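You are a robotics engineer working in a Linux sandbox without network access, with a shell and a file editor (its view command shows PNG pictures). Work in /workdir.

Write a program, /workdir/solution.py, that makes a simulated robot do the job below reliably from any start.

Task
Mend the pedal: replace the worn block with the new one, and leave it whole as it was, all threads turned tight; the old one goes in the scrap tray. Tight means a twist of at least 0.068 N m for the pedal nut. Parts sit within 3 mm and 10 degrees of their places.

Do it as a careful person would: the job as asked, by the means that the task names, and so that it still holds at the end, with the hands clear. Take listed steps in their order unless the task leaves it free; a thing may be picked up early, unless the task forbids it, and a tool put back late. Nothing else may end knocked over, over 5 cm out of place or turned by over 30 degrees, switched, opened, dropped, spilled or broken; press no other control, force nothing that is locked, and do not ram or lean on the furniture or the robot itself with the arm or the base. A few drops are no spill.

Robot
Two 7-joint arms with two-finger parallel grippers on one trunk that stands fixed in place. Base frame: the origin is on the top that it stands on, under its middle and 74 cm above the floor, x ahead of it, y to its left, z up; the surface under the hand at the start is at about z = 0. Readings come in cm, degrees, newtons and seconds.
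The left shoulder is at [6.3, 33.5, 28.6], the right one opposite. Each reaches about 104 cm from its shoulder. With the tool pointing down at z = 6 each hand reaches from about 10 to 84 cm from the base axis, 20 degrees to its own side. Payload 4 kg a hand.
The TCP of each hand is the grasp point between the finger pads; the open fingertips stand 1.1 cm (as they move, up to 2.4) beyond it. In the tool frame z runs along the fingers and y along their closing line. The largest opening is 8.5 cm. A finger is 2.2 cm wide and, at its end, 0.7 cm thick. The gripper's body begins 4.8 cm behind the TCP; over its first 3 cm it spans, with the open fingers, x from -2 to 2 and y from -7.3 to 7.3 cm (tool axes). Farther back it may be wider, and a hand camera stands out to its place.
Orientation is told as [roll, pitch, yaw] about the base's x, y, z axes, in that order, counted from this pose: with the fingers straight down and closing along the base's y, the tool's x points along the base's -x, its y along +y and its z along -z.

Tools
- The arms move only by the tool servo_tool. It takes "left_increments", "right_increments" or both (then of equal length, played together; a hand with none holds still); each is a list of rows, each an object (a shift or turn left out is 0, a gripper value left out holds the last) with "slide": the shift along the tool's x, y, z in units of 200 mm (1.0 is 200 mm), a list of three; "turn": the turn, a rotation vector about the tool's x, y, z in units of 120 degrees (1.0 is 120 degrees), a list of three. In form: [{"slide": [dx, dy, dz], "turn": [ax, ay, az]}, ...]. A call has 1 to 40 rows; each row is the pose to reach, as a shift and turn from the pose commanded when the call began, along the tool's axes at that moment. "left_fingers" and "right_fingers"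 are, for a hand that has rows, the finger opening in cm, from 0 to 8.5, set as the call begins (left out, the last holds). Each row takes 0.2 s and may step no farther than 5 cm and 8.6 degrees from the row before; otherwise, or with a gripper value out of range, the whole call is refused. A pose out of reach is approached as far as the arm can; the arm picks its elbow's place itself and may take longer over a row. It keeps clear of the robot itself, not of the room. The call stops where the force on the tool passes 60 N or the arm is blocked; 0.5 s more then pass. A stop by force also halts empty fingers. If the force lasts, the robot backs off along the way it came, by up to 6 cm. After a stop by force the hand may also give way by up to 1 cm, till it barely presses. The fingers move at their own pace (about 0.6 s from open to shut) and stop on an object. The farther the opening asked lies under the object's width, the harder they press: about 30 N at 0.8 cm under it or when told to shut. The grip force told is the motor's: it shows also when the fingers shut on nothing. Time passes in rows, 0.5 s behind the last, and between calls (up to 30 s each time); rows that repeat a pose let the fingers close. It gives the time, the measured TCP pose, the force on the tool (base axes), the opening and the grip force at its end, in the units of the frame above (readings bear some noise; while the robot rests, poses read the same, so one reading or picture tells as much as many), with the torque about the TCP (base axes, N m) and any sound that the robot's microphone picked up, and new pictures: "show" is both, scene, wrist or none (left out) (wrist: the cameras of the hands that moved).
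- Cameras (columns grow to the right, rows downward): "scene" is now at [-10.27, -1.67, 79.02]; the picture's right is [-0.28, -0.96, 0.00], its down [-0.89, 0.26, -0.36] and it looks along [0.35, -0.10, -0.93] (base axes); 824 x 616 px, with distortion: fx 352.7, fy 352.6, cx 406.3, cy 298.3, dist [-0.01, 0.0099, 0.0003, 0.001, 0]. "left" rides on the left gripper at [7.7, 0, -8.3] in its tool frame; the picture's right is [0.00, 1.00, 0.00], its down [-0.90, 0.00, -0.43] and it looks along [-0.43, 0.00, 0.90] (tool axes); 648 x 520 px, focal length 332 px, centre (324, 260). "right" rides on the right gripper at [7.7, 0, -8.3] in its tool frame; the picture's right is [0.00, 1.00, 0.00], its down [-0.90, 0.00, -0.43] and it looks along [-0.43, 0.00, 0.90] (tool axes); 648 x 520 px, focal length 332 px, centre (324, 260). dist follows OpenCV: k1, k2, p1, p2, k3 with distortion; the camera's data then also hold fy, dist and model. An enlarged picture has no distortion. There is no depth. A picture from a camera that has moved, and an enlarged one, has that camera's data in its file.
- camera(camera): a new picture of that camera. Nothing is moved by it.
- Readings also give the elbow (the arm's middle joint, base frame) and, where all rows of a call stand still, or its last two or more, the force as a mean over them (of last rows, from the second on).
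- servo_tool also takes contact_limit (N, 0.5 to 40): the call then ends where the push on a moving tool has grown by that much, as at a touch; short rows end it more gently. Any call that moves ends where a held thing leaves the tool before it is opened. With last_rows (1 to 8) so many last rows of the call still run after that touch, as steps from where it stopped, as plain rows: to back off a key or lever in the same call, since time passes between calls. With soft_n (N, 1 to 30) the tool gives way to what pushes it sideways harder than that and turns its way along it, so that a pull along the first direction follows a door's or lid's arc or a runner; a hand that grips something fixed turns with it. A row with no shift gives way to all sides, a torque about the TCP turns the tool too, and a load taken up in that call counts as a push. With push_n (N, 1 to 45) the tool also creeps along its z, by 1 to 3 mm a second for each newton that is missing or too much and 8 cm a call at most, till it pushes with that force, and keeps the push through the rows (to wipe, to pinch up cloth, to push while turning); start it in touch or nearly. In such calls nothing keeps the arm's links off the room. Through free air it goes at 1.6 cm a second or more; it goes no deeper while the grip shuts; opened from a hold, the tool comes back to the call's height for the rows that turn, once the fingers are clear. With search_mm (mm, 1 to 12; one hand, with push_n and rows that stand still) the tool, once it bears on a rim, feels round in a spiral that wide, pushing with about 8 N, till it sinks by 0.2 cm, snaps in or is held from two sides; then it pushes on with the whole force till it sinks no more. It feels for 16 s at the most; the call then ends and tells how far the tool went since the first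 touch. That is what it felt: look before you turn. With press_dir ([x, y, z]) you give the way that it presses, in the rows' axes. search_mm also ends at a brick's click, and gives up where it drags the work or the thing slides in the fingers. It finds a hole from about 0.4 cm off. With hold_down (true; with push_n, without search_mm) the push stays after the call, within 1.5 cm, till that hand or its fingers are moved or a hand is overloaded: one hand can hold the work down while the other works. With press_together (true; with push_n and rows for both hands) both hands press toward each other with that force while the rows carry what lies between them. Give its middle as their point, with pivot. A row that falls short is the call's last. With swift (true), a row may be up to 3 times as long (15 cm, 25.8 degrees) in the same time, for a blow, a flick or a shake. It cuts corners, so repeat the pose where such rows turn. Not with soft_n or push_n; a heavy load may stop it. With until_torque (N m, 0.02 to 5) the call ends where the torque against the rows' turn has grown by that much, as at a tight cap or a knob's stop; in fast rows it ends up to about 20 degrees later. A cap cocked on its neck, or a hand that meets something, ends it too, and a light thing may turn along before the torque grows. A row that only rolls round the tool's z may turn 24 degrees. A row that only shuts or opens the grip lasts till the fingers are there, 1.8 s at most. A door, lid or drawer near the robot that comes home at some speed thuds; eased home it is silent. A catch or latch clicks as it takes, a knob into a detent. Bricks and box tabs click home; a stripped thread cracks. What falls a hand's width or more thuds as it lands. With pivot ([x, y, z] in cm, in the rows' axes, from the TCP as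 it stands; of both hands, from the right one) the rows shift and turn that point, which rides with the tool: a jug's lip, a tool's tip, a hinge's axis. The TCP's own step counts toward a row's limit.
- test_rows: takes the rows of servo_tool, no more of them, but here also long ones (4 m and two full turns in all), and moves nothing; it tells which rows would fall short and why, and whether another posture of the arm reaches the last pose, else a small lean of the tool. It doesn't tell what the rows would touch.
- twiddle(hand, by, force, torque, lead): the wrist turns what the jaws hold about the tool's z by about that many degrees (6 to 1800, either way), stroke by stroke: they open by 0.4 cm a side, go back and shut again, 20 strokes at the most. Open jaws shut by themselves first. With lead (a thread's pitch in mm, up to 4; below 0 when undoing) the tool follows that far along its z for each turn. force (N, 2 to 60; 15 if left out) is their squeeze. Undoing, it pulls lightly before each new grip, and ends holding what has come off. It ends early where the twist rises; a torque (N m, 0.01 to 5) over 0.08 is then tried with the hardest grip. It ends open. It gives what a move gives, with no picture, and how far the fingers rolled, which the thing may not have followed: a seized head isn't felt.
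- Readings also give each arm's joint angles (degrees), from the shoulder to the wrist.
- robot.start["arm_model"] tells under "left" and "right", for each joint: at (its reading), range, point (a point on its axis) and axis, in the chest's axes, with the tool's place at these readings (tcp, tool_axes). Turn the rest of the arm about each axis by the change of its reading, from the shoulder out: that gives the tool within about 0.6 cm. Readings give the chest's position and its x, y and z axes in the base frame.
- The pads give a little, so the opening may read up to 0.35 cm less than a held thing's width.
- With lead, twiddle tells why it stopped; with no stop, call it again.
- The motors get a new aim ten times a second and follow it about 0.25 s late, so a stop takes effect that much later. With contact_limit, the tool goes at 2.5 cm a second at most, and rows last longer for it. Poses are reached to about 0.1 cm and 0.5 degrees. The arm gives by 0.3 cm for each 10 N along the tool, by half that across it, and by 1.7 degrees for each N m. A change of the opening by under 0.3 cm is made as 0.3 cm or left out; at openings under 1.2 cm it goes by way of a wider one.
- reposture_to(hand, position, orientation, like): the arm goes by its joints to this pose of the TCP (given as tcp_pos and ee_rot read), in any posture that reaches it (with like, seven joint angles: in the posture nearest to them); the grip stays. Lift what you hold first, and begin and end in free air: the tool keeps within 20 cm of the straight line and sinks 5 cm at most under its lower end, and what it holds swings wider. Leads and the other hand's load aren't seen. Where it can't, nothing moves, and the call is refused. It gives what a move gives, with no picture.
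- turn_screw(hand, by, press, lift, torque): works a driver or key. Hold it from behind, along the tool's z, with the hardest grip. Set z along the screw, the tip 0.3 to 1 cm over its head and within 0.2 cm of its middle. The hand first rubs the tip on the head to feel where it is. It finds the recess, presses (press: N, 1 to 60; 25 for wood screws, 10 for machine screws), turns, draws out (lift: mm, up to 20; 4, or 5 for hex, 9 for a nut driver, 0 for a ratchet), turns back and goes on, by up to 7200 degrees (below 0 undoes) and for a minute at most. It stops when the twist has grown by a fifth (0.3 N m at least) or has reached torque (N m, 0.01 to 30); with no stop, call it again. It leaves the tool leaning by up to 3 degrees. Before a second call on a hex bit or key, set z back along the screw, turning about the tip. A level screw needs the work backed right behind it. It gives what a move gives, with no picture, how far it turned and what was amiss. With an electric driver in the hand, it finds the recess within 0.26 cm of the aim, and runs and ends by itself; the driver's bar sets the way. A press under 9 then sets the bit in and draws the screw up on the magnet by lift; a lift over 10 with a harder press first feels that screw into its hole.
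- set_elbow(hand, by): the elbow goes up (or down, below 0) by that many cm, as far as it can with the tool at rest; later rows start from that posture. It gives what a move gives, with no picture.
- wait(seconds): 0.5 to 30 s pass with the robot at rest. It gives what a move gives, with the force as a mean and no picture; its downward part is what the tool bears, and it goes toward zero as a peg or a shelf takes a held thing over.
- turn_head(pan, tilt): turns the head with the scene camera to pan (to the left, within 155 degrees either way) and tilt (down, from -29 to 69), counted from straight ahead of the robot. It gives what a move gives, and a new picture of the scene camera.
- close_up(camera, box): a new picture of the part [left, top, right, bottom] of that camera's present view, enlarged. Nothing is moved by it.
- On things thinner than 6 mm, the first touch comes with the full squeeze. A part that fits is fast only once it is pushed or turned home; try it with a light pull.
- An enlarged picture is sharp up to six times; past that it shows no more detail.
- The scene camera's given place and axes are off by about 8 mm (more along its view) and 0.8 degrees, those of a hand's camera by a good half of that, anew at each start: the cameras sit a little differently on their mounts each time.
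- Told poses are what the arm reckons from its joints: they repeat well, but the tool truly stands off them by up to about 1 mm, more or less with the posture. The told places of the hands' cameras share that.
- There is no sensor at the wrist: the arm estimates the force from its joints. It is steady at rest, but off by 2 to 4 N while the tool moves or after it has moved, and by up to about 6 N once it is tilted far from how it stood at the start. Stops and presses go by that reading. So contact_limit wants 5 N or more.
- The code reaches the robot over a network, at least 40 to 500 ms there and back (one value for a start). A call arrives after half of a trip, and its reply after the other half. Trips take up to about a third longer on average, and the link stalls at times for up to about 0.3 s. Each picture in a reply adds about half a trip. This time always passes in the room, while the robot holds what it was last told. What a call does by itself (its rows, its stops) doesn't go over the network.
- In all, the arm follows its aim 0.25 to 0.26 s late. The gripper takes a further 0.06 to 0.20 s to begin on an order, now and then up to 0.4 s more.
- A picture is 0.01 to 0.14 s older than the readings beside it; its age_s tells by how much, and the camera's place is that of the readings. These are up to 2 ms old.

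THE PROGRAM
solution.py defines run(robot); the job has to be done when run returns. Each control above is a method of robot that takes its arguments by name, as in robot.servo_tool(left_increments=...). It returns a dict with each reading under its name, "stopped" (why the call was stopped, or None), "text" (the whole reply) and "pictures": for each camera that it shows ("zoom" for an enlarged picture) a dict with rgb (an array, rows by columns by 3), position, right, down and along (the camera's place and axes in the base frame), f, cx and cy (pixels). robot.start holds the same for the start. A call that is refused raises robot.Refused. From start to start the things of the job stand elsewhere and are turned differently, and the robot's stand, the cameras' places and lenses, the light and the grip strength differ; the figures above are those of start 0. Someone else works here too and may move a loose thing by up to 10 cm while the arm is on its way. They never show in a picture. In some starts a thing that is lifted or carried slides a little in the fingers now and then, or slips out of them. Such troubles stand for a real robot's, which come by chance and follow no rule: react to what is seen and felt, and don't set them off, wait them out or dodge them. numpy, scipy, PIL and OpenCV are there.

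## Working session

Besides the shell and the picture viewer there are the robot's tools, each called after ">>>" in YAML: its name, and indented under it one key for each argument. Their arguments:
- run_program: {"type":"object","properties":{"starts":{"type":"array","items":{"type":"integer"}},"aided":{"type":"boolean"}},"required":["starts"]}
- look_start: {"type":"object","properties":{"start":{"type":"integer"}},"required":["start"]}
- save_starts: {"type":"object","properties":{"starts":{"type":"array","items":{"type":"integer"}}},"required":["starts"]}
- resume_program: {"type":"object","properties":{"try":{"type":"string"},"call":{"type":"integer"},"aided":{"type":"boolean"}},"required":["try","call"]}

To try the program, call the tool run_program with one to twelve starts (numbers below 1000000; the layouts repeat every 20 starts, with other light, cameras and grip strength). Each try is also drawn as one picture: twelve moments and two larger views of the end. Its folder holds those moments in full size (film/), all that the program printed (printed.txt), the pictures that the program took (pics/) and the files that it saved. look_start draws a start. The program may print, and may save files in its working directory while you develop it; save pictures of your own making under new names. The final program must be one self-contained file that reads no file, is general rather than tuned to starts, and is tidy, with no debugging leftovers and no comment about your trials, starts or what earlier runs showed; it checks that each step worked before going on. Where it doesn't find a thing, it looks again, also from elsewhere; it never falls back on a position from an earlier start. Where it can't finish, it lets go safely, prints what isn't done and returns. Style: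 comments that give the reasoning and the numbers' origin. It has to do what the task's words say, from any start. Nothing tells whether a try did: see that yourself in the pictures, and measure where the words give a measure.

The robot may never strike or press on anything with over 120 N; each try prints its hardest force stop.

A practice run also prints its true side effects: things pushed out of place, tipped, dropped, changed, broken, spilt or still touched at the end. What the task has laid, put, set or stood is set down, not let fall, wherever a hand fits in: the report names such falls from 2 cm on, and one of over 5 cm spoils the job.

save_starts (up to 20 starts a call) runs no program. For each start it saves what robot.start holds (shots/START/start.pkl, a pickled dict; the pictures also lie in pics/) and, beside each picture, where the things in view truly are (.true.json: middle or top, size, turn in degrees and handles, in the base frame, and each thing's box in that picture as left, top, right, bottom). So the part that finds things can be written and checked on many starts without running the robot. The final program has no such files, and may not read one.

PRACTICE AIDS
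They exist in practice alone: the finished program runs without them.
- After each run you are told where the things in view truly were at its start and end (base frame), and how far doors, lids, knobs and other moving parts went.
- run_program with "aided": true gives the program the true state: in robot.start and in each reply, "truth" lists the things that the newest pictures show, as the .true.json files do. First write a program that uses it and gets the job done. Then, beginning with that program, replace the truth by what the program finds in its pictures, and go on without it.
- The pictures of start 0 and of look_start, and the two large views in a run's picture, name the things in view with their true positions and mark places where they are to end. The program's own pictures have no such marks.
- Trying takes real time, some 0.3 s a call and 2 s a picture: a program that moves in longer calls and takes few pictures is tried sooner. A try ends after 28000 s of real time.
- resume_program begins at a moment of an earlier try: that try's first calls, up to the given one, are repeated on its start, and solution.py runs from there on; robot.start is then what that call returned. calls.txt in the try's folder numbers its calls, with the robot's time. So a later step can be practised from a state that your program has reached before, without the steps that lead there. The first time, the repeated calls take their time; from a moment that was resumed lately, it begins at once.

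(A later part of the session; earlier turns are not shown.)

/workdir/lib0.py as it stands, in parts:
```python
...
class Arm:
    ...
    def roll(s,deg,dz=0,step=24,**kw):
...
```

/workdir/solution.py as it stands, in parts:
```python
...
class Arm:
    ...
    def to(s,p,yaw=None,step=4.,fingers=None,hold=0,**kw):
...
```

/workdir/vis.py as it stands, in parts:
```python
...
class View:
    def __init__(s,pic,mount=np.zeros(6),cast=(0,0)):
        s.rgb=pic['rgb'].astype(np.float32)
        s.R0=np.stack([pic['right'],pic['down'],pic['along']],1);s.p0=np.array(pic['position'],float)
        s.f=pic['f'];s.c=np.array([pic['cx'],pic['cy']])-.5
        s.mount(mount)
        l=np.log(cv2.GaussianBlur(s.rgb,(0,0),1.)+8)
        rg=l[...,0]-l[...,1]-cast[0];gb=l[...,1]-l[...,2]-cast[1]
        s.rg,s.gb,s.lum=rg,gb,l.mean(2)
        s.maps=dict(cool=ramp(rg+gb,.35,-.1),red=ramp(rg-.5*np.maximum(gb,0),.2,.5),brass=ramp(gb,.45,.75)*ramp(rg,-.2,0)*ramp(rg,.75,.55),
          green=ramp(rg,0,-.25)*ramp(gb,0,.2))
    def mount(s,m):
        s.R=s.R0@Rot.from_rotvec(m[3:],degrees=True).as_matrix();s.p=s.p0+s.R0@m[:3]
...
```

```bash
cd /workdir && mkdir -p src && cat > src/a_geometry.py <<'E'
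"""Mend the pedal with the right hand: cap, nuts and end plate off, blocks swapped, all back on.

Every place comes from the cameras: the outline of a part's known shape is fitted to the edges
in a picture.  Heights are then settled by touch.  Lengths are in cm and angles in degrees.
"""
from collections import namedtuple
from itertools import product

import cv2
import numpy as np
from scipy.spatial.transform import Rotation


class Failed(Exception):
    """A step did not work."""


class Dropped(Failed):
    """The held part has left the fingers."""


# ------------------------------------------------------------------------------- poses and shapes

def turn(axis, degrees):
    return Rotation.from_euler(axis, degrees, degrees=True).as_matrix()


def pose(place=(0, 0, 0), axes=np.eye(3)):
    T = np.eye(4)
    T[:3, :3], T[:3, 3] = axes, place
    return T


def put(T, points):
    return np.asarray(points, float) @ T[:3, :3].T + T[:3, 3]


def nudged(T, change, axes=np.eye(3)):
    """T shifted by change[:3] and turned about its own origin by change[3:], along these axes."""
    spin = Rotation.from_rotvec(axes @ change[3:], degrees=True).as_matrix()
    return pose(T[:3, 3] + axes @ change[:3], spin @ T[:3, :3])


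def heading(vector):
    return np.degrees(np.arctan2(vector[1], vector[0]))


def nearest(angle, to, period):
    """The angle that equals this one up to whole periods and lies nearest to another."""
    return angle + period * np.round((to - angle) / period)


def lathe(profile, x=0.0, y=0.0, sides=36):
    """Points of an upright round body, from its (radius, height) pairs."""
    angles = np.arange(sides) * 2 * np.pi / sides
    return np.array([(x + r * np.cos(a), y + r * np.sin(a), z) for r, z in profile for a in angles])


def box(xs, ys, zs):
    return np.array(list(product(xs, ys, zs)), float)


def slab(x, y, profile):
    """A body with rounded upright edges: a lathed profile at each of the corners (±x, ±y)."""
    return np.vstack([lathe(profile, a, b, 12) for a in (-x, x) for b in (-y, y)])


# The parts' measures, taken from close pictures of them.  Each has its origin in the middle of
# its foot; the pedal and its end plate are long in y.
ROD_Y = 3.3             # the rods stand this far from the axle
BLOCK_SEAT = 4.7        # heights on the pedal: the blocks' feet,
PLATE_SEAT = 12.3       # the underside of the end plate,
PLATE_TOP = 12.6        # its top, which bears the nuts and the cap,
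ROD_TOP = 13.3          # the ends of the rods and of the axle,
PEDAL_TOP = 14.0        # and the top of the cap
BOARD_TOP = 0.9         # over the table; only a first guess, till the pedal has been touched
PITCH = 0.1             # M6

# An outline is the rim of a convex set of points as the camera sees it.  Inside it the picture
# has the named colour (None: any colour that differs from the outside); the bodies in "behind"
# belong to the same thing and may hide it.
Outline = namedtuple('Outline', 'points colour samples behind', defaults=((),))

# width: across the jaws; period: the turn after which it looks the same.
Kind = namedtuple('Kind', 'body outlines colour width height period')

CAP_BODY = lathe([(1.3, 0), (1.3, 1.0), (1.07, 1.4)])
CAP = Kind(CAP_BODY, [Outline(CAP_BODY, 'red', 60)], 'red', 2.6, 1.4, 30)

NUT_BODY = np.vstack([lathe([(0.577, 0), (0.577, 0.5)], sides=6),
                      lathe([(0.46 * np.cos(e), 0.67 + 0.46 * np.sin(e))
                             for e in np.radians(range(0, 91, 15))], sides=24)])
NUT = Kind(NUT_BODY, [Outline(NUT_BODY, 'brass', 48)], 'brass', 1.0, 1.13, 60)

# The plate is gripped across its middle, so here it lies with its length along the tool's x.
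PLATE_BODY = np.vstack([lathe([(1.3, 0), (1.3, 0.3)], x) for x in (-ROD_Y, ROD_Y)]
                       + [box([0], (-1.7, 1.7), (0, 0.3))])
PLATE = Kind(PLATE_BODY, [Outline(PLATE_BODY, None, 110), Outline(lathe([(1.03, 0.3)]), None, 30)]
             + [Outline(lathe([(0.33, 0.3)], x), None, 12) for x in (-ROD_Y, ROD_Y)],
             'steel', 3.4, 0.3, 180)

BLOCK_BODY = np.vstack([box((-1.13, 1.13), (-1.13, 1.13), (0, 7.6)),
                        box((-1.2, 1.2), (-1.0, 1.0), (0.2, 7.4)),
                        box((-1.0, 1.0), (-1.2, 1.2), (0.2, 7.4))])
BLOCK = Kind(BLOCK_BODY, [Outline(BLOCK_BODY, 'rubber', 110), Outline(lathe([(0.33, 7.6)]), None, 14)],
             'rubber', 2.4, 7.6, 90)

TRAY_BODY = slab(4.7, 4.2, [(1.1, 0.2), (1.3, 2.8)])
TRAY = Kind(TRAY_BODY, [Outline(TRAY_BODY, 'green', 100)], 'green', 11.0, 2.8, 180)

BASE_BODY = slab(3.8, 4.8, [(0.2 * np.cos(e), 1.4 + np.sign(e) * 1.2 + 0.2 * np.sin(e))
                            for e in np.radians((-60, -30, -1, 1, 30, 60, 90))])
FRAME_BODY = slab(0.4, ROD_Y, [(1.3, 4.2), (1.3, PEDAL_TOP)])
PEDAL = Kind(np.vstack([BASE_BODY, FRAME_BODY]), [Outline(BASE_BODY, 'blue', 140, [FRAME_BODY])],
             'blue', 8.0, PEDAL_TOP, 180)

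# While the pedal is whole, the cap and the plate give marks 10 cm nearer to the camera than the
# base.  Marks at two depths tell a camera that is shifted from one that is turned.
SEATED_CAP = Outline(CAP_BODY + (0, 0, PLATE_TOP), 'red', 60)
SEATED_PLATE = Outline(put(pose((0, 0, PLATE_SEAT), turn('z', 90)), PLATE_BODY), None, 100,
                       [SEATED_CAP.points] + [NUT_BODY + (0, y, PLATE_TOP) for y in (-ROD_Y, ROD_Y)])
CAPPED_PEDAL = PEDAL._replace(outlines=PEDAL.outlines + [SEATED_CAP], colour='red')

E
cat > src/b_vision.py <<'E'

# ----------------------------------------------------------------------------------------- vision

def ramp(x, none, full):
    return np.clip((x - none) / (full - none), 0, 1).astype(np.float32)


def sample(image, pixels, outside=None):
    pixels = pixels.astype(np.float32)
    border = cv2.BORDER_REPLICATE if outside is None else cv2.BORDER_CONSTANT
    return cv2.remap(image, pixels[..., 0], pixels[..., 1], cv2.INTER_LINEAR,
                     borderMode=border, borderValue=outside or 0)


class View:
    """A picture with its camera, its colour classes and the pixels that are hidden in it."""

    WOOD = np.array([0.24, 0.35])       # log(R/G) and log(G/B) of the board in neutral light

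    def __init__(self, picture, mount=np.zeros(6), cast=np.zeros(2)):
        self.rgb = picture['rgb'].astype(np.float32)
        self.told = pose(picture['position'],
                         np.column_stack([picture[axis] for axis in ('right', 'down', 'along')]))
        self.f, self.centre = picture['f'], np.array([picture['cx'], picture['cy']]) - 0.5
        self.remount(mount)
        self.hidden = np.zeros(self.rgb.shape[:2], np.float32)
        self.paint(cast)

    def remount(self, mount):
        self.camera = nudged(self.told, mount, self.told[:3, :3])

    def paint(self, cast):
        """Ratios of the channels hardly change with shade or exposure; the 8 calms dark pixels."""
        self.log = np.log(cv2.GaussianBlur(self.rgb, (0, 0), 0.8) + 8)
        rg = self.log[..., 0] - self.log[..., 1] - cast[0]
        gb = self.log[..., 1] - self.log[..., 2] - cast[1]
        self.light = self.log.mean(2)
        warm = ramp(rg + gb, 0.1, 0.35)
        level = np.median(self.light[warm > 0.5]) if warm.mean() > 0.05 else np.median(self.light)
        green = ramp(rg, 0, -0.25) * ramp(gb, 0, 0.2)
        self.colours = {
            'wood': warm * ramp(rg, 0.55, 0.4) * ramp(gb, 0.8, 0.6),
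            'green': green,
            'blue': ramp(rg + gb, 0.35, -0.1) * (1 - green),
            'red': ramp(rg - 0.5 * np.maximum(gb, 0), 0.2, 0.5),
            'brass': ramp(gb, 0.45, 0.75) * ramp(rg, -0.2, 0) * ramp(rg, 0.75, 0.55),
            'steel': ramp(abs(rg) + abs(gb), 0.4, 0.2) * ramp(self.light - level, -0.5, -0.1),
            'rubber': ramp(abs(rg) + abs(gb), 0.42, 0.2) * ramp(self.light - level, -0.1, -0.5)}

    def project(self, points):
        q = (points - self.camera[:3, 3]) @ self.camera[:3, :3]
        return q[..., :2] / np.maximum(q[..., 2:], 0.5) * self.f + self.centre

    def at_height(self, pixel, z):
        ray = self.camera[:3, :3] @ np.append((pixel - self.centre) / self.f, 1)
        return self.camera[:3, 3] + ray * (z - self.camera[2, 3]) / ray[2]

    def pixels_per_cm(self, point):
        return self.f / ((point - self.camera[:3, 3]) @ self.camera[:3, 2])

    def cover(self, bodies):
        mask = np.zeros(self.rgb.shape[:2], np.uint8)
        for body in bodies:
            cv2.fillConvexPoly(mask, cv2.convexHull(self.project(body).round().astype(np.int32)), 1)
        return cv2.dilate(mask, np.ones((7, 7), np.uint8)).astype(np.float32)

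    def contrast(self, colour, inner, outer):
        """How much two sets of pixels look like the inside and the outside of a part (up to 1)."""
        if colour:
            return sample(self.colours[colour], inner) - sample(self.colours[colour], outer)
        step = sample(self.log, inner) - sample(self.log, outer)
        return np.minimum(2 * np.linalg.norm(step, axis=-1), 1)

    def rim(self, outline, T):
        """Evenly spread points of an outline, in the part's frame, with their outward normals."""
        pixels = self.project(put(T, outline.points))
        a = cv2.convexHull(pixels.astype(np.float32), returnPoints=False).ravel()
        b = np.roll(a, -1)
        sides = pixels[b] - pixels[a]
        lengths = np.linalg.norm(sides, axis=1) + 1e-9
        ends = np.cumsum(lengths)
        along = (np.arange(outline.samples) + 0.5) * ends[-1] / outline.samples
        k = np.searchsorted(ends, along)
        share = ((ends[k] - along) / lengths[k])[:, None]
        points = outline.points[a[k]] * share + outline.points[b[k]] * (1 - share)
        normals = sides[k, ::-1] * (1, -1) / lengths[k, None]
        keep = np.ones(len(k), bool)
        if outline.behind:
            mask = self.cover([put(T, body) for body in outline.behind])
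            keep = sample(mask, self.project(put(T, points))[None])[0] < 0.5
        return points[keep], normals[keep]

    def edges(self, kind, T, reach):
        """For each visible rim point: the nearby edge in the picture, and whether there is one."""
        found = []
        for outline in kind.outlines:
            points, normals = self.rim(outline, T)
            if not len(points):
                continue
            pixels = self.project(put(T, points))
            steps = np.arange(-reach, reach + 0.5)
            line = pixels[:, None] + steps[:, None] * normals[:, None]
            strength = np.mean([self.contrast(outline.colour, line - d * normals[:, None],
                                              line + d * normals[:, None]) for d in (1, 2, 3, 4)], 0)
            best = np.argmax(strength - 0.15 * abs(steps) / reach, 1)
            # The colour class picks the edge; the steepest change of the raw picture places it.
            fine = steps[best, None] + np.arange(-3, 3.1, 0.5)
            line = pixels[:, None] + fine[..., None] * normals[:, None]
            tangent = normals[:, None, ::-1] * (1, -1)
            profile = sum(sample(self.rgb, line + d * tangent) for d in (-1.5, -0.5, 0.5, 1.5))
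            slope = ((profile[:, 2:] - profile[:, :-2]) ** 2).sum(2)
            weight = np.maximum(slope - 0.4 * slope.max(1, keepdims=True), 0) + 1e-6
            offset = (weight * fine[:, 1:-1]).sum(1) / weight.sum(1)
            seen = sample(self.hidden, pixels[None], outside=1)[0] < 0.5
            strong = strength[np.arange(len(best)), best] > 0.25
            found.append(np.column_stack([points, normals, (pixels * normals).sum(1) + offset,
                                          strong])[seen])
        return np.vstack(found) if found else np.zeros((0, 7))

    def misses(self, edges, T):
        """Distances in pixels from the rim points to their edges."""
        return (self.project(put(T, edges[:, :3])) * edges[:, 3:5]).sum(1) - edges[:, 5]


def sweep(view, kind, poses, span, axes=np.eye(3)):
    """The pose, among these and their shifts within ±span, whose outline shows most contrast."""
    span, scale = np.array(span, float), view.pixels_per_cm(poses[0][:3, 3])
    step = max(span.max() / 10, 2.5 / scale)
    while True:
        shifts = box(*[np.arange(-(s // step), s // step + 1) * step for s in span]) @ axes.T
        gap = max(2.0, 0.8 * step * scale)
        results = []
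        for T in poses:
            total, count = np.zeros(len(shifts)), np.zeros(len(shifts))
            for outline in kind.outlines:
                points, normals = view.rim(outline, T)
                if len(points):
                    pixels = view.project(put(T, points) + shifts[:, None])
                    seen = 1 - sample(view.hidden, pixels, outside=1)
                    contrast = view.contrast(outline.colour, pixels - gap * normals, pixels + gap * normals)
                    total += (contrast * seen).sum(1)
                    count += seen.sum(1)
            scores = total / (count + 30)       # a few lucky points must not beat a whole rim
            results.append((scores.max(), pose(shifts[scores.argmax()]) @ T))
        results.sort(key=lambda result: -result[0])
        if step * scale < 4:
            return results[0][1]
        poses = [T for _, T in results[:4]]
        span, step = np.minimum(span, 1.5 * step), step / 3


def solve(misses, count, tolerance):
    """Robust least squares; the unknowns are in units of their prior spread."""
    x = np.zeros(count)
    for _ in range(5):
        r = misses(x)
        J = np.column_stack([(misses(x + e) - r) / 1e-3 for e in 1e-3 * np.eye(count)])
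        # Neighbouring edge points err alike, so each counts as good to 2 pixels only.
        w = 1 / (1 + (r / tolerance) ** 2) / 2 ** 2
        x -= np.linalg.solve(J.T @ (w[:, None] * J) + np.eye(count), J.T @ (w * r) + x)
    return x


# quality: the share of the visible rim that lies on edges; seen: the visible share of the rim.
Fit = namedtuple('Fit', 'pose quality seen')


def fit(views, kind, start, spread, axes=np.eye(3), prior=None):
    """Moves a part till its outlines lie on the edges; spread limits its six ways to move."""
    spread, T = np.array(spread, float), start
    prior = start if prior is None else prior
    for reach in (8, 4, 3):
        edges = [view.edges(kind, T, reach) for view in views]
        strong = [e[e[:, 6] > 0] for e in edges]
        base = T if reach == 8 else prior

        def misses(x):
            moved = nudged(base, x * spread, axes)
            return np.concatenate([view.misses(e, moved) for view, e in zip(views, strong)])

        T = nudged(base, solve(misses, 6, reach / 3) * spread, axes)
    hits = sum(((abs(view.misses(e, T)) < max(1.2, 0.03 * view.pixels_per_cm(T[:3, 3])))).sum()
               for view, e in zip(views, strong))
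    visible = sum(len(e) for e in edges)
    result = Fit(T, hits / max(visible, 20), visible / len(views) / sum(o.samples for o in kind.outlines))
    DEV.fit(views, kind, result)  #dev
    return result


def blobs(view, colour, radius, most):
    """The pixels where a colour gathers over about that radius, the strongest first."""
    heat = cv2.GaussianBlur(view.colours[colour] * (1 - view.hidden), (0, 0), 0.6 * radius)
    size = 2 * int(2 * radius) + 1
    rows, columns = np.nonzero((heat >= cv2.dilate(heat, np.ones((size, size)))) & (heat > 0.25))
    found = []
    for k in np.argsort(-heat[rows, columns]):
        pixel = np.array([columns[k], rows[k]], float)
        if len(found) < most and all(np.linalg.norm(pixel - other) > 2 * radius for other in found):
            found.append(pixel)
    return found

E
cat > devlib.py <<'E'
import numpy as np, cv2, pickle
class _Dev:
    def __init__(s): s.n=0; s.job=None; s.save=True; s.truth={}; s.quiet=False
    def name(s,kind):
        for k,v in s.g.items():
            if v is kind: return k
        return 'kind'
    def overlay(s,view,kind,T):
        put=s.g['put']
        im=view.rgb.astype(np.uint8).copy()
        im[view.hidden>0.5]=(im[view.hidden>0.5]*0.75+[0,0,50]).astype(np.uint8)
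        for o in kind.outlines:
            cv2.polylines(im,[cv2.convexHull((view.project(put(T,o.points))*16).astype(np.int32))],True,(0,255,0),1,cv2.LINE_AA,4)
        e=view.edges(kind,T,3);e=e[e[:,6]>0]
        px=view.project(put(T,e[:,:3]))-view.misses(e,T)[:,None]*e[:,3:5]
        for g in px: cv2.circle(im,tuple((g*16).astype(int)),18,(255,0,255),-1,cv2.LINE_AA,4)
        return im
    def fit(s,views,kind,r):
        if s.quiet: return
        s.n+=1;T=r.pose
        tilt=np.degrees(np.arccos(np.clip(T[2,2],-1,1)))
        print('      fit#%d %s q %.2f seen %.2f at %s yaw %.1f tilt %.1f'%(s.n,s.name(kind),r.quality,r.seen,np.round(T[:3,3],2),np.degrees(np.arctan2(T[1,0],T[0,0])),tilt))
        if s.save:
            cv2.imwrite('f%03d_%s.jpg'%(s.n,s.name(kind)),s.overlay(views[-1],kind,T)[...,::-1],[1,80])
    def reply(s,rep):
        for t in rep.get('truth') or []:
            if t['name'] in('ped scrap',):continue
            s.truth.setdefault(t['name'],{})
        s.last=rep.get('truth') or getattr(s,'last',[])
    def tr(s,*names):
        return ' | '.join('%s %s y%d t%d'%(t['name'],t['centre'],t['yaw'],t['tilt']) for t in getattr(s,'last',[]) if 'centre' in t and any(n in t['name'] for n in names))
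    def say(s,tag,*names):
        h=s.job.hand;r=h.reply
        print('[%6.1f] %s: p %s yaw %.1f tilt %.1f w %.2f F %s el %s  %s'%(r['clock'],tag,np.round(h.place,2),h.yaw,h.tilt,h.width,np.round(h.force,1),r['right_elbow'],s.tr(*names)))
DEV=_Dev();DEV.g=globals()
E
cat > t1.py <<'E'
import pickle,sys
exec(open('src/a_geometry.py').read()+open('src/b_vision.py').read()+open('devlib.py').read())
DEV.save=False;DEV.quiet=True
np.set_printoptions(precision=2,suppress=True)
import json,time
for s in range(20):
    d=pickle.load(open(f'shots/{s}/start.pkl','rb'))
    t={x['name']:x for x in json.load(open(f'shots/{s}/pics/000_scene.true.json'))['things']}
    v=View(d['pictures']['scene']);out=[];t0=time.time()
    for px in blobs(v,'red',1.3*v.f/75,12):
        p=v.at_height(px,BOARD_TOP+PEDAL_TOP-.5)
        if not(5<p[0]<70 and abs(p[1])<60):continue
        T=sweep(v,CAPPED_PEDAL,[pose((p[0],p[1],BOARD_TOP),turn('z',a)) for a in range(-90,90,15)],(1,1,0))
        r=fit([v],CAPPED_PEDAL,T,(1,1,1,1,1,10));out.append((round(r.quality,2),r.pose[:3,3]-t['pedal body']['centre']+[0,0,6.6],round(heading(r.pose[:3,0]))))
    out.sort(key=lambda o:-o[0]);print(s,out[:3],round(time.time()-t0,1))
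E
python3 t1.py
```

```text
0 [(np.float64(0.86), array([ 0.07, -0.29, -0.46]), 1), (np.float64(0.5), array([ 13.97, -17.05,   0.92]), -15), (np.float64(0.34), array([21.48,  5.35, -0.14]), -16)] 0.1
1 [(np.float64(0.83), array([ 1.02, -0.66, -0.55]), 0), (np.float64(0.47), array([ 12.01, -13.54,   0.26]), -1), (np.float64(0.35), array([16.59, 11.07, -0.18]), 34)] 0.1
2 [(np.float64(0.88), array([ 0.4 , -0.28, -0.37]), 0), (np.float64(0.51), array([10.33, -5.62,  0.07]), 14), (np.float64(0.37), array([15.56, 18.91, -0.27]), 3)] 0.1
3 [(np.float64(0.93), array([ 1.5 , -0.57, -0.87]), -1), (np.float64(0.47), array([ 13.71, -15.13,   0.26]), -15), (np.float64(0.34), array([15.21,  9.66, -0.05]), 28)] 0.1
4 [(np.float64(0.81), array([ 1.04,  0.56, -0.79]), 0), (np.float64(0.51), array([ 9.92, -3.97,  0.36]), 17), (np.float64(0.31), array([12.02, 20.96, -0.26]), 17)] 0.1
5 [(np.float64(0.93), array([ 0.09, -0.85, -0.57]), 3), (np.float64(0.47), array([ 11.94, -14.88,   0.37]), 0), (np.float64(0.4), array([11.97,  9.77, -0.37]), 6)] 0.1
6 [(np.float64(0.98), array([-0.52, -0.33, -0.46]), 0), (np.float64(0.53), array([ 8.88, -4.59,  0.28]), 12), (np.float64(0.45), array([16.05,  8.98, -0.64]), -7)] 0.1
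7 [(np.float64(0.74), array([ 0.87, -0.57, -1.22]), 0), (np.float64(0.48), array([ 10.67, -22.03,   0.38]), 1), (np.float64(0.3), array([12.38,  2.3 , -0.11]), -26)] 0.1
8 [(np.float64(0.97), array([ 1.18, -0.68, -0.18]), 3), (np.float64(0.5), array([10.17, -6.72,  0.17]), 0), (np.float64(0.46), array([12.8 , 18.54, -0.22]), 29)] 0.1
9 [(np.float64(0.87), array([-1.38, -0.14, -0.73]), 0), (np.float64(0.47), array([  8.99, -12.75,   0.21]), -15), (np.float64(0.34), array([14.21, 11.07, -0.32]), 18)] 0.1
10 [(np.float64(0.94), array([-0.  ,  0.87,  0.01]), 0), (np.float64(0.47), array([ 12.06, -17.61,   0.42]), -18), (np.float64(0.32), array([13.01,  7.55, -0.33]), 27)] 0.1
11 [(np.float64(0.88), array([1.06, 1.51, 0.38]), 0), (np.float64(0.46), array([ 17.51, -15.72,   0.42]), -16), (np.float64(0.43), array([16.74,  9.93, -0.01]), 16)] 0.1
12 [(np.float64(0.9), array([-1.35,  0.19, -0.19]), -1), (np.float64(0.47), array([ 13.74, -20.1 ,   0.34]), -16), (np.float64(0.44), array([17.54,  2.53, -0.18]), -17)] 0.1
13 [(np.float64(0.85), array([ 1.52, -0.65, -0.22]), 1), (np.float64(0.45), array([ 11.1 , -16.72,   0.5 ]), -13), (np.float64(0.32), array([12.92,  8.26, -0.26]), 17)] 0.1
14 [(np.float64(0.87), array([ 0.15,  0.03, -0.58]), 0), (np.float64(0.46), array([ 12.45, -15.76,   0.5 ]), -15), (np.float64(0.36), array([17.  ,  8.94, -0.11]), 27)] 0.1
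15 [(np.float64(0.87), array([-0.  , -0.92,  0.06]), 0), (np.float64(0.42), array([10.73, -8.07,  0.55]), -16), (np.float64(0.38), array([11.91, 17.12, -0.23]), 28)] 0.1
16 [(np.float64(0.8), array([ 1.32,  0.27, -0.25]), -1), (np.float64(0.46), array([ 13.15, -14.19,   0.43]), -15), (np.float64(0.33), array([14.51, 10.6 , -0.15]), 10)] 0.1
17 [(np.float64(0.86), array([0.16, 0.49, 0.01]), 0), (np.float64(0.4), array([ 14.67, -19.41,   0.3 ]), -17), (np.float64(0.32), array([15.79,  5.63, -0.28]), 10)] 0.1
18 [(np.float64(0.89), array([ 2.01,  0.08, -0.38]), -2), (np.float64(0.4), array([ 12.93, -15.89,   0.48]), -16), (np.float64(0.36), array([21.5 , -2.42, -0.34]), -24)] 0.1
19 [(np.float64(0.9), array([-0.99, -0.41,  0.1 ]), 0), (np.float64(0.39), array([  7.74, -11.15,   0.55]), -7), (np.float64(0.29), array([ 8.74, 14.22, -0.38]), 15)] 0.1
```

```bash
cd /workdir && cat > src/c_hand.py <<'E'

# --------------------------------------------------------------------------------------- the hand

DOWN = np.diag([-1.0, 1.0, -1.0])
SHOULDER = np.array([6.3, -33.5, 28.6])
WRIST = 31.0            # from the TCP back to where the wrist's axes meet (arm_model)
UPPER_ARM, FOREARM = 42.1, 31.4
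TOUCH = 5               # N; the least that the force estimate of a moving arm can tell


def tool_pose(state):
    """A state is x, y, z, yaw and a tilt about the closing line, which always stays level."""
    return pose(state[:3], turn('z', state[3]) @ DOWN @ turn('y', state[4]))


def middle_yaw(place):
    """The yaw that puts the last joint in the middle of its range, while the elbow is up."""
    return heading(place[:2] - SHOULDER[:2]) - 180


def tool_state(T, about):
    yaw = nearest(heading(T[:3, 1]) - 90, about, 360)
    return np.array([*T[:3, 3], yaw, np.degrees(np.arctan2(T[2, 0], -T[2, 2]))])


def in_reach(state):
    """The elbow's range lets the wrist be 24.3 to 73.5 from the shoulder; some is kept in hand."""
    wrist = put(tool_pose(state), (0, 0, -WRIST))
    return 27 < np.linalg.norm(wrist - SHOULDER) < 73 and abs(state[3] - middle_yaw(wrist)) < 155


def tip(opening):
    """How far the fingertips stand beyond the TCP: they swing on links 5.7 long."""
    return np.sqrt(5.715 ** 2 - (opening / 2 - 0.5) ** 2) - 3.29


def finger_boxes(opening):
    """Pads, links and palm, as ranges along the tool's axes."""
    half, end = opening / 2, tip(opening)
    boxes = [((-2, 2), (-7.4, 7.4), (-7, -4.6))]
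    for side in (-1, 1):
        boxes.append(((-1.1, 1.1), sorted((side * half, side * (half + 1.4))), (end - 4, end)))
        boxes.append(((-2, 2), sorted((side * half, side * (half + 3.1))), (-6, end - 3.7)))
    return boxes


# The camera with its counterweight, the gripper's body and the wrist.
HOUSING_BOXES = [((-5.6, 9.8), (-1.8, 1.8), (-13, -7.8)), ((-3.8, 3.8), (-3.8, 3.8), (-13, -8)),
                 ((-5, 8), (-5, 5), (-31, -13))]


def clearance(state, opening, points):
    """The least distance from these points to the hand, on its way in along its own axis."""
    local = put(np.linalg.inv(tool_pose(state)), points)
    gaps = []
    for ranges in finger_boxes(opening) + HOUSING_BOXES:
        low, high = np.array(ranges, float).T
        low[2] = -50
        gaps.append(np.linalg.norm(np.maximum(np.maximum(low - local, local - high), 0), axis=1).min())
    return min(gaps)


class Hand:
    """One arm: its latest readings and the ways to move it."""

    def __init__(self, robot, side):
        self.robot, self.side = robot, side
        self.read(robot.start)

    def read(self, reply):
        self.reply, side = reply, self.side
        self.place = np.array(reply[side + '_tcp_pos'], float)
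        self.pose = pose(self.place, turn('xyz', reply[side + '_ee_rot']) @ DOWN)
        # Yaw is counted through whole turns; the last joint tells which turn it is in.
        self.state = tool_state(self.pose, middle_yaw(self.place) + reply[side + '_joint angles'][6])
        self.yaw, self.tilt = self.state[3:]
        self.width = reply[side + '_gripper_width']
        self.force = np.array(reply.get(side + '_mean force', reply[side + '_wrist_force']), float)
        self.twist = reply[side + '_ft_torque'][2]
        DEV.reply(reply)  #dev

    def play(self, rows, fingers=None, **options):
        """Plays (shift, turn) rows in the tool's axes; tells whether the call was stopped."""
        options[self.side + '_increments'] = [
            {'slide': [float(v) / 20 for v in shift], 'turn': [float(v) / 120 for v in spin]}
            for shift, spin in rows]
        if fingers is not None:
            options[self.side + '_fingers'] = float(fingers)
        self.read(self.robot.servo_tool(**options))
        stop = self.reply['stopped'] or ''
        if stop and 'as much as was asked' not in stop: print('   STOP', stop)  #dev
        if 'heard' in self.reply['text']: print('   HEARD', [l for l in self.reply['text'].split('\n') if 'heard' in l])  #dev
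        if 'left the tool' in stop:
            raise Dropped('a part slipped out of the fingers')
        return bool(stop)

    def follow(self, states, pace=4.0, fingers=None, **options):
        """Goes through these states in straight lines, by pace cm a row; tells if it was stopped."""
        path = [self.state]
        for state in states:
            change = state - path[-1]
            count = max(np.linalg.norm(change[:3]) / pace, np.linalg.norm(change[3:]) / 7.5, 1)
            path += list(np.linspace(path[-1], state, int(np.ceil(count)) + 1)[1:])
        # The arm takes up a new aim only once it is 0.1 cm off, and solves big steps roughly:
        # a last row of about 0.4 cm brings it home best.
        last = path[-1] - path[-2]
        size = max(np.linalg.norm(last[:3]) / 0.4, np.linalg.norm(last[3:]) / 2)
        if size > 2:
            path.insert(-1, path[-1] - last / size)
        for first in range(1, len(path), 40):
            steps = [np.linalg.inv(self.pose) @ tool_pose(state) for state in path[first:first + 40]]
            rows = [(T[:3, 3], Rotation.from_matrix(T[:3, :3]).as_rotvec(degrees=True)) for T in steps]
            if self.play(rows, fingers, **options):
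                return True
        return False

    def move(self, *states, **options):
        """Like follow, but the hand has to get there."""
        stopped = self.follow(states, **options)
        miss = self.state - states[-1]
        if stopped or np.linalg.norm(miss[:3]) > 0.6 or np.linalg.norm(miss[3:]) > 3:
            DEV.say('SHORT of %s' % np.round(states[-1], 1)); print([l for l in self.reply['text'].split('\n') if not l.startswith(('left_', 'right_', 'chest', 'head', 'clock'))])  #dev
            raise Failed('the arm did not get where it was sent')

    def rise(self, by, **options):
        self.move(self.state + (0, 0, by, 0, 0), **options)

    def feel(self, state, pace=0.12, limit=TOUCH):
        """Goes toward a state till something is felt; tells whether it was.

        The stop comes 0.25 s late: at 0.12 cm a row that adds 0.15 cm, or 5 N."""
        return self.follow([state], pace, contact_limit=limit)

    def grip(self, opening):
        self.play([((0, 0, 0), (0, 0, 0))] * 2, opening)

    def roll(self, by, rise=0.0, fingers=None, pace=15, **options):
        """Turns about the fingers' axis (counter-clockwise from above) from the commanded pose.

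        That pose, unlike the measured one, isn't bent by what the fingers hold, so the axis
        stays put from stroke to stroke.  The fingers move first, in two rows that stand still."""
        shares = list(np.linspace(0, 1, int(np.ceil(abs(by) / pace)) + 1)[1:])
        shares = [0, 0] * (fingers is not None) + shares[:-1] + [1 - min(0.5, 2 / abs(by)), 1]
        return self.play([((0, 0, -rise * s), (0, 0, -by * s)) for s in shares], fingers, **options)

    def rest(self):
        self.read(self.robot.wait(seconds=0.5))

    def raise_elbow(self):
        """Rolling the tool lets the elbow wander; high up it is clear of everything."""
        line = put(self.pose, (0, 0, -WRIST)) - SHOULDER
        length = np.linalg.norm(line)
        along = (length ** 2 + UPPER_ARM ** 2 - FOREARM ** 2) / (2 * length)
        out = np.sqrt(max(UPPER_ARM ** 2 - along ** 2, 0))
        top = SHOULDER[2] + (along * line[2] + out * np.linalg.norm(line[:2])) / length
        lack = top - self.reply[self.side + '_elbow'][2]
        if lack > 5:
            self.read(self.robot.set_elbow(hand=self.side, by=float(lack)))
            DEV.say('elbow raised by %.1f' % lack)  #dev

E
cat > src/d_job.py <<'E'

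# ---------------------------------------------------------------------------------------- the job

KINDS = {'cap': CAP, 'first nut': NUT, 'second nut': NUT, 'end plate': PLATE,
         'worn block': BLOCK, 'new block': BLOCK, 'tray': TRAY}
GOOD_FIT = 0.55         # true fits have most of their rim on edges, false ones under half
NUT_OPENING = 1.7       # clears the nut's corners (1.15), while the fingers clear the axle
STROKE = 180            # a multiple of 60, so that the next grip meets flats again


def skyline(points):
    """Points every 0.5 cm round a body's footprint, at the height of its top."""
    ring = cv2.convexHull(points[:, :2].astype(np.float32))[:, 0]
    rim = np.vstack([np.linspace(a, b, int(np.linalg.norm(b - a) / 0.5) + 2)
                     for a, b in zip(ring, np.roll(ring, -1, 0))])
    return np.column_stack([rim, np.full(len(rim), points[:, 2].max())])


def turned(T, angles, axis=(0, 0, 1)):
    return [nudged(T, np.concatenate([np.zeros(3), angle * np.array(axis)])) for angle in angles]


def all_yaws(kind, T):
    return turned(T, np.arange(0, kind.period, 30 if kind is CAP else 10))


class Job:

    def __init__(self, robot):
        self.robot = robot
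        self.hand = Hand(robot, 'right')
        first = View(robot.start['pictures']['right'])
        self.lens = first                                   # for aiming enlarged pictures
        self.lens_on_tool = np.linalg.inv(self.hand.pose) @ first.told
        self.mount, self.cast = np.zeros(6), np.zeros(2)    # the camera's errors of pose and colour
        self.pedal = None
        self.lying = {}                                     # name -> pose, of all loose things
        self.held, self.in_hand = None, None                # a name, and its pose in the tool's frame
        self.worn_side = 0
        DEV.job = self  #dev

    # ------------------------------------------------------------------------------------ looking

    def look(self, points=None, hide=()):
        """A picture from the hand, enlarged to show these points; fingers and load are masked."""
        hand = self.hand
        if points is None:
            picture = self.robot.camera(camera='right')['pictures']['right']
        else:
            self.lens.told = hand.pose @ self.lens_on_tool
            self.lens.remount(self.mount)
            size = np.array(self.lens.rgb.shape[1::-1])
            pixels = np.clip(self.lens.project(points), 0, size)
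            low, high = pixels.min(0) - 10, pixels.max(0) + 10
            half = size / 2 / np.clip((size / (high - low)).min(), 1, 6)
            middle = np.clip((low + high) / 2, half, size - half)
            corners = [int(round(v)) for v in (*(middle - half), *(middle + half))]
            picture = DEV.got(self.robot.close_up(camera='right', box=corners))['pictures']['zoom']  #dev
            picture = self.robot.close_up(camera='right', box=corners)['pictures']['zoom']  #final
        view = View(picture, self.mount, self.cast)
        fingers = [put(hand.pose, box(*ranges)) for ranges in finger_boxes(hand.width)]
        view.hidden = view.cover(fingers + list(hide))
        DEV.keep(picture)  #dev
        return view

    def pedal_bodies(self):
        return [put(self.pedal, BASE_BODY), put(self.pedal, FRAME_BODY)]

    def load(self):
        return [put(self.hand.pose @ self.in_hand, KINDS[self.held].body)] if self.held else []

    def spot_pedal(self):
        """Finds the pedal to 2 cm with the head: a red cap over a blue base that stands on wood."""
        picture = self.robot.start['pictures']['scene']
        for pan, tilt in ((0, 68), (30, 55), (-30, 55), (0, 40), (None, None)):
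            view, fits = View(picture), []
            radius = 1.3 * view.f / (view.camera[2, 3] - PEDAL_TOP)
            for pixel in blobs(view, 'red', radius, 12):
                x, y, _ = view.at_height(pixel, BOARD_TOP + PEDAL_TOP - 0.5)
                if 5 < x < 70 and abs(y) < 60:
                    poses = turned(pose((x, y, BOARD_TOP)), range(-90, 90, 15))
                    start = sweep(view, CAPPED_PEDAL, poses, (1, 1, 0))
                    fits.append(fit([view], CAPPED_PEDAL, start, (1, 1, 1, 1, 1, 10)))
            best = max(fits, key=lambda result: result.quality, default=None)
            if best and best.quality > 0.62:
                self.pedal = pose((*best.pose[:2, 3], BOARD_TOP), turn('z', heading(best.pose[:3, 0])))
                return
            if pan is not None:
                picture = self.robot.turn_head(pan=pan, tilt=tilt)['pictures']['scene']
        raise Failed('no pedal is to be seen')

    def park_left_hand(self):
        """Up and out to the left, so high that its upper arm leans away from the board."""
        left = Hand(self.robot, 'left')
        high = left.state + (0, 0, max(44 - left.place[2], 0), 0, 0)
        left.follow([high, np.array([30, max(self.pedal[1, 3] + 42, 40), 48, *left.state[3:]])])
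        self.hand.read(left.reply)

    def overview(self, offset=(0, 0)):
        """A whole picture from 40 cm over the board, the camera right above the pedal."""
        x, y = self.pedal[:2, 3] + offset
        state = np.array([x + 6, y, 33, 0, 0])
        while not in_reach(state) and state[1] > 0:
            state[1] -= 2
        self.travel(state, fingers=None if self.held else 8.5)
        return self.look(hide=self.load())

    def calibrate(self):
        """Finds how the camera really sits on the hand, from four sides of the pedal."""
        view = self.overview()
        rough = fit([view], CAPPED_PEDAL, sweep(view, CAPPED_PEDAL, turned(self.pedal, (-8, -4, 0, 4, 8)),
                                                (4, 4, 0)), (1, 1, 0.5, 0.5, 0.5, 5))
        if rough.quality < GOOD_FIT:
            raise Failed('the pedal is not where the head saw it')
        around = put(rough.pose, box((-6.5, -5.5, 5.5, 6.5), np.arange(-6, 7), [0]))
        wood = sample(view.log, view.project(around)[None])[0]
        self.cast = np.median(wood[:, :2] - wood[:, 1:], 0) - View.WOOD
        place, yaw = rough.pose[:3, 3], heading(rough.pose[:3, 0])
        whole = CAPPED_PEDAL._replace(outlines=CAPPED_PEDAL.outlines + [SEATED_PLATE])
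        views, edges = [], []
        for side, ahead, z in ((0, 0, 21), (-90, 4, 24), (-180, 0, 21), (-270, 0, 22), (-90, 0, 20)):
            towards = turn('z', yaw + side)[:2, 0]
            self.travel(np.array([*(place[:2] + ahead * towards), z, yaw + side, 0]))
            view = self.look(put(rough.pose, PEDAL.body * (1.3, 1.2, 1)))
            T = sweep(view, CAPPED_PEDAL, [rough.pose], (2, 2, 0))
            T = sweep(view, CAPPED_PEDAL, turned(T, (-2, 0, 2)), (0.6, 0.6, 1.2))
            T = fit([view], CAPPED_PEDAL, T, (1, 1, 1, 1, 1, 2)).pose
            result = fit([view], whole, T, (1, 1, 1, 1, 1, 2))
            if result.quality > GOOD_FIT:
                found = view.edges(whole, result.pose, 3)
                views.append(view)
                edges.append(found[found[:, 6] > 0])
        if len(views) < 3:
            raise Failed('the pedal could not be made out from enough sides')
        # The pedal stands level at its nominal height; the camera is off by some mm and half a degree.
        start = pose((*place[:2], BOARD_TOP), turn('z', yaw))
        spread = np.array([2, 2, 0, 0, 0, 3, 0.6, 0.6, 0.6, 0.6, 0.6, 0.6])

        def misses(x):
            for each in views:
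                each.remount((x * spread)[6:])
            T = nudged(start, (x * spread)[:6])
            return np.concatenate([each.misses(e, T) for each, e in zip(views, edges)])

        x = solve(misses, 12, 20)
        x += solve(lambda more: misses(x + more), 12, 1)
        print('   cal', np.round(x * spread, 2), 'median miss', np.median(abs(misses(x))).round(2), 'cast', self.cast.round(2))  #dev
        if np.median(abs(misses(x))) > 1.5:
            raise Failed('the pictures of the pedal do not agree')
        self.pedal, self.mount = nudged(start, (x * spread)[:6]), (x * spread)[6:]
        self.tell_worn_block(views)

    def tell_worn_block(self, views):
        """The worn block has faded to grey-brown; the sound one is black."""
        paler = 0
        for view in views:
            across = put(np.linalg.inv(self.pedal), view.camera[:3, 3])[0]
            if abs(across) > 5:
                for side in (-1, 1):
                    face = box([1.2 * np.sign(across)], side * ROD_Y + np.linspace(-0.9, 0.9, 7),
                               BLOCK_SEAT + np.linspace(1, 6, 11))
                    paler += side * np.median(sample(view.light, view.project(put(self.pedal, face))[None]))
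        print('   paler', paler)  #dev
        if abs(paler) < 0.1:
            raise Failed('the worn block cannot be told from the sound one')
        self.worn_side = np.sign(paler)

    def touch_pedal(self):
        """A camera that sits higher looks like a pedal that stands lower; a touch tells which."""
        x, y, z = put(self.pedal, (0, 0, PEDAL_TOP + tip(0)))
        self.hand.move(np.array([x, y, z + 1.2, self.hand.yaw, 0]), fingers=0)
        self.touch(np.array([x, y, z - 1.2, self.hand.yaw, 0]), z + 0.2)
        error = self.hand.place[2] - z
        DEV.say('touched cap, error %.2f' % error)  #dev
        self.pedal[2, 3] += error
        self.mount[:3] += self.lens_on_tool[:3, :3].T @ (0, 0, -error)
        self.hand.rise(2.5)

    def see_pedal(self):
        """Looks where the pedal's base is now; tells whether it stood where it was thought to."""
        before = self.pedal[:3, 3].copy()
        for span in (0.6, 3):
            view = self.look(put(self.pedal, BASE_BODY * (1 + span / 4, 1 + span / 5, 1)), self.load())
            start = sweep(view, PEDAL, turned(self.pedal, span * np.arange(-4, 5)), (span, span, 0))
            result = fit([view], PEDAL, start, (1, 1, 0, 0, 0, 5))
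            if result.quality > GOOD_FIT and result.seen > 0.2:
                break
        else:
            view = self.overview()
            start = sweep(view, PEDAL, turned(self.pedal, range(-40, 41, 8)), (12, 12, 0))
            result = fit([view], PEDAL, start, (1, 1, 0, 0, 0, 5))
            if result.quality < GOOD_FIT:
                raise Failed('the pedal is out of sight')
        self.pedal = result.pose
        print('      pedal truth', DEV.tr('body'))  #dev
        return np.linalg.norm(self.pedal[:3, 3] - before) < 1

    def see_held(self):
        """Measures where the part sits in the fingers."""
        kind, tool = KINDS[self.held], self.hand.pose
        expected = tool @ self.in_hand
        view = self.look(put(expected, kind.body * 1.3 - (0, 0, 0.15 * kind.height)))
        poses = turned(expected, range(-8, 9, 2) if kind is PLATE else (-20, -10, 0, 10, 20, 30) if kind is NUT else [0])
        start = sweep(view, kind, poses, (0.8, 0, 0), tool[:3, :3])
        spin = 10 if kind in (PLATE, NUT) else 0.5
        result = fit([view], kind, start, (0.5, 0.05, 0.05, 0.5, 0.5 if kind in (CAP, NUT) else 2, spin), tool[:3, :3])
        free = fit([view], kind, result.pose, (0.5, 0.05, 0.5, 0.5, 8, spin), tool[:3, :3])  #dev
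        for tag, T in (('before', expected), ('fit', result.pose), ('free', free.pose)): print('      in hand', tag, DEV.rel(tool, T))  #dev
        print('      truth', DEV.tr(self.held.split()[-1]))  #dev
        if result.quality > 0.4:
            self.in_hand = np.linalg.inv(tool) @ result.pose

    def others(self, name):
        """What may hide a thing or be taken for it."""
        return self.pedal_bodies() + self.load() + [
            put(T, KINDS[other].body) for other, T in self.lying.items() if other not in (name, 'tray')]

    def see(self, name):
        """Looks closely where a thing was; tells whether it is there."""
        kind, T = KINDS[name], self.lying[name]
        around = np.vstack([put(T, kind.body) + shift for shift in box((-1.5, 1.5), (-1.5, 1.5), [0])])
        view = self.look(around, self.others(name))
        result = fit([view], kind, sweep(view, kind, all_yaws(kind, T), (1.5, 1.5, 0)),
                     (1, 1, 0.05, 0, 0, 10))
        print('      truth', DEV.tr(name.split()[-1]))  #dev
        if result.quality > GOOD_FIT and result.seen > 0.3:
            self.lying[name] = result.pose
            return True
        return False

    def pick_out(self, view, name):
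        """Searches a whole picture for a thing; tells whether it was found."""
        kind, level, fits = KINDS[name], self.pedal[2, 3], []
        masked = view.hidden
        view.hidden = np.maximum(masked, view.cover(self.others(name)))
        radius = kind.width / 2 * view.f / (view.camera[2, 3] - level)
        for pixel in blobs(view, kind.colour, radius, 25):
            x, y, _ = view.at_height(pixel, level + kind.height / 2)
            if -13 < x - self.pedal[0, 3] < 12 and abs(y - self.pedal[1, 3]) < 36 and len(fits) < 6:
                span = max(1, kind.height / 3, kind.width / 2)
                start = sweep(view, kind, all_yaws(kind, pose((x, y, level))), (span, span, 0))
                fits.append(fit([view], kind, start, (1, 1, 0.05, 0, 0, 10)))
        view.hidden = masked
        best = max((result for result in fits if result.seen > 0.4),
                   key=lambda result: result.quality, default=None)
        if best and best.quality > GOOD_FIT:
            self.lying[name] = best.pose
            return True
        return False

    def search(self, name):
        """Looks for a thing from above, and from other places if need be."""
        self.lying.pop(name, None)
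        for offset in ((0, 0), (0, 14), (0, -14), (8, 0), (-6, 8), (-6, -8)):
            if self.pick_out(self.overview(offset), name):
                return
        raise Failed(f'the {name} is not to be found')

    # ------------------------------------------------------------------------------------- moving

    def obstacles(self, but=None):
        bodies = self.pedal_bodies() + [put(T, KINDS[name].body) for name, T in self.lying.items() if name != but]
        # The leaflet stands behind the board, which ends 10 cm past the pedal, and leans back by 20 degrees.
        x, y, z = self.pedal[:3, 3]
        leaflet = [(x + 10 + 0.36 * h, y + side, z + h) for h in range(27) for side in range(-36, 37)]
        return np.vstack([skyline(body) for body in bodies] + [leaflet])

    def cruise_height(self):
        """The TCP's height at which the fingers and their load pass 2 cm over the pedal."""
        hang = max([tip(0)] + [self.hand.place[2] - body[:, 2].min() for body in self.load()])
        return self.pedal[2, 3] + PEDAL_TOP + 2 + hang

    def travel(self, goal, fingers=None):
        """Up, across and down.  Far out, where the arm cannot reach that high, it flies lower."""
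        hand = self.hand
        across = np.linspace(hand.state, goal, int(np.linalg.norm(goal[:2] - hand.place[:2]) / 8) + 2)
        for state in across:
            floor = min(state[2], self.cruise_height() - 5)
            state[2] = max(state[2], self.cruise_height())
            while state[2] > floor and not in_reach(state * (1, 1, 1, 0, 1) + (0, 0, 0, middle_yaw(state), 0)):
                state[2] -= 0.5
        path = [hand.state]
        for state in [*across, goal]:
            if np.abs(state - path[-1]).max() > 0.2:
                path.append(state)
        hand.move(*path[1:-1], goal, fingers=fingers)
        hand.raise_elbow()

    def touch(self, goal, expected, limit=TOUCH):
        """Goes down till something is felt.  A stop well over the expected height may be the
        force estimate's noise, so it counts only if it comes again at the same height."""
        hand, last = self.hand, np.inf
        while hand.feel(goal, limit=limit):
            if hand.place[2] < expected + 0.1 or last - hand.place[2] < 0.06:
                return True
            last = hand.place[2]
            DEV.say('early stop, expected %.2f' % expected)  #dev
            hand.rise(0.4)
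        return False

    def best_grasp(self, name, T, height, opening):
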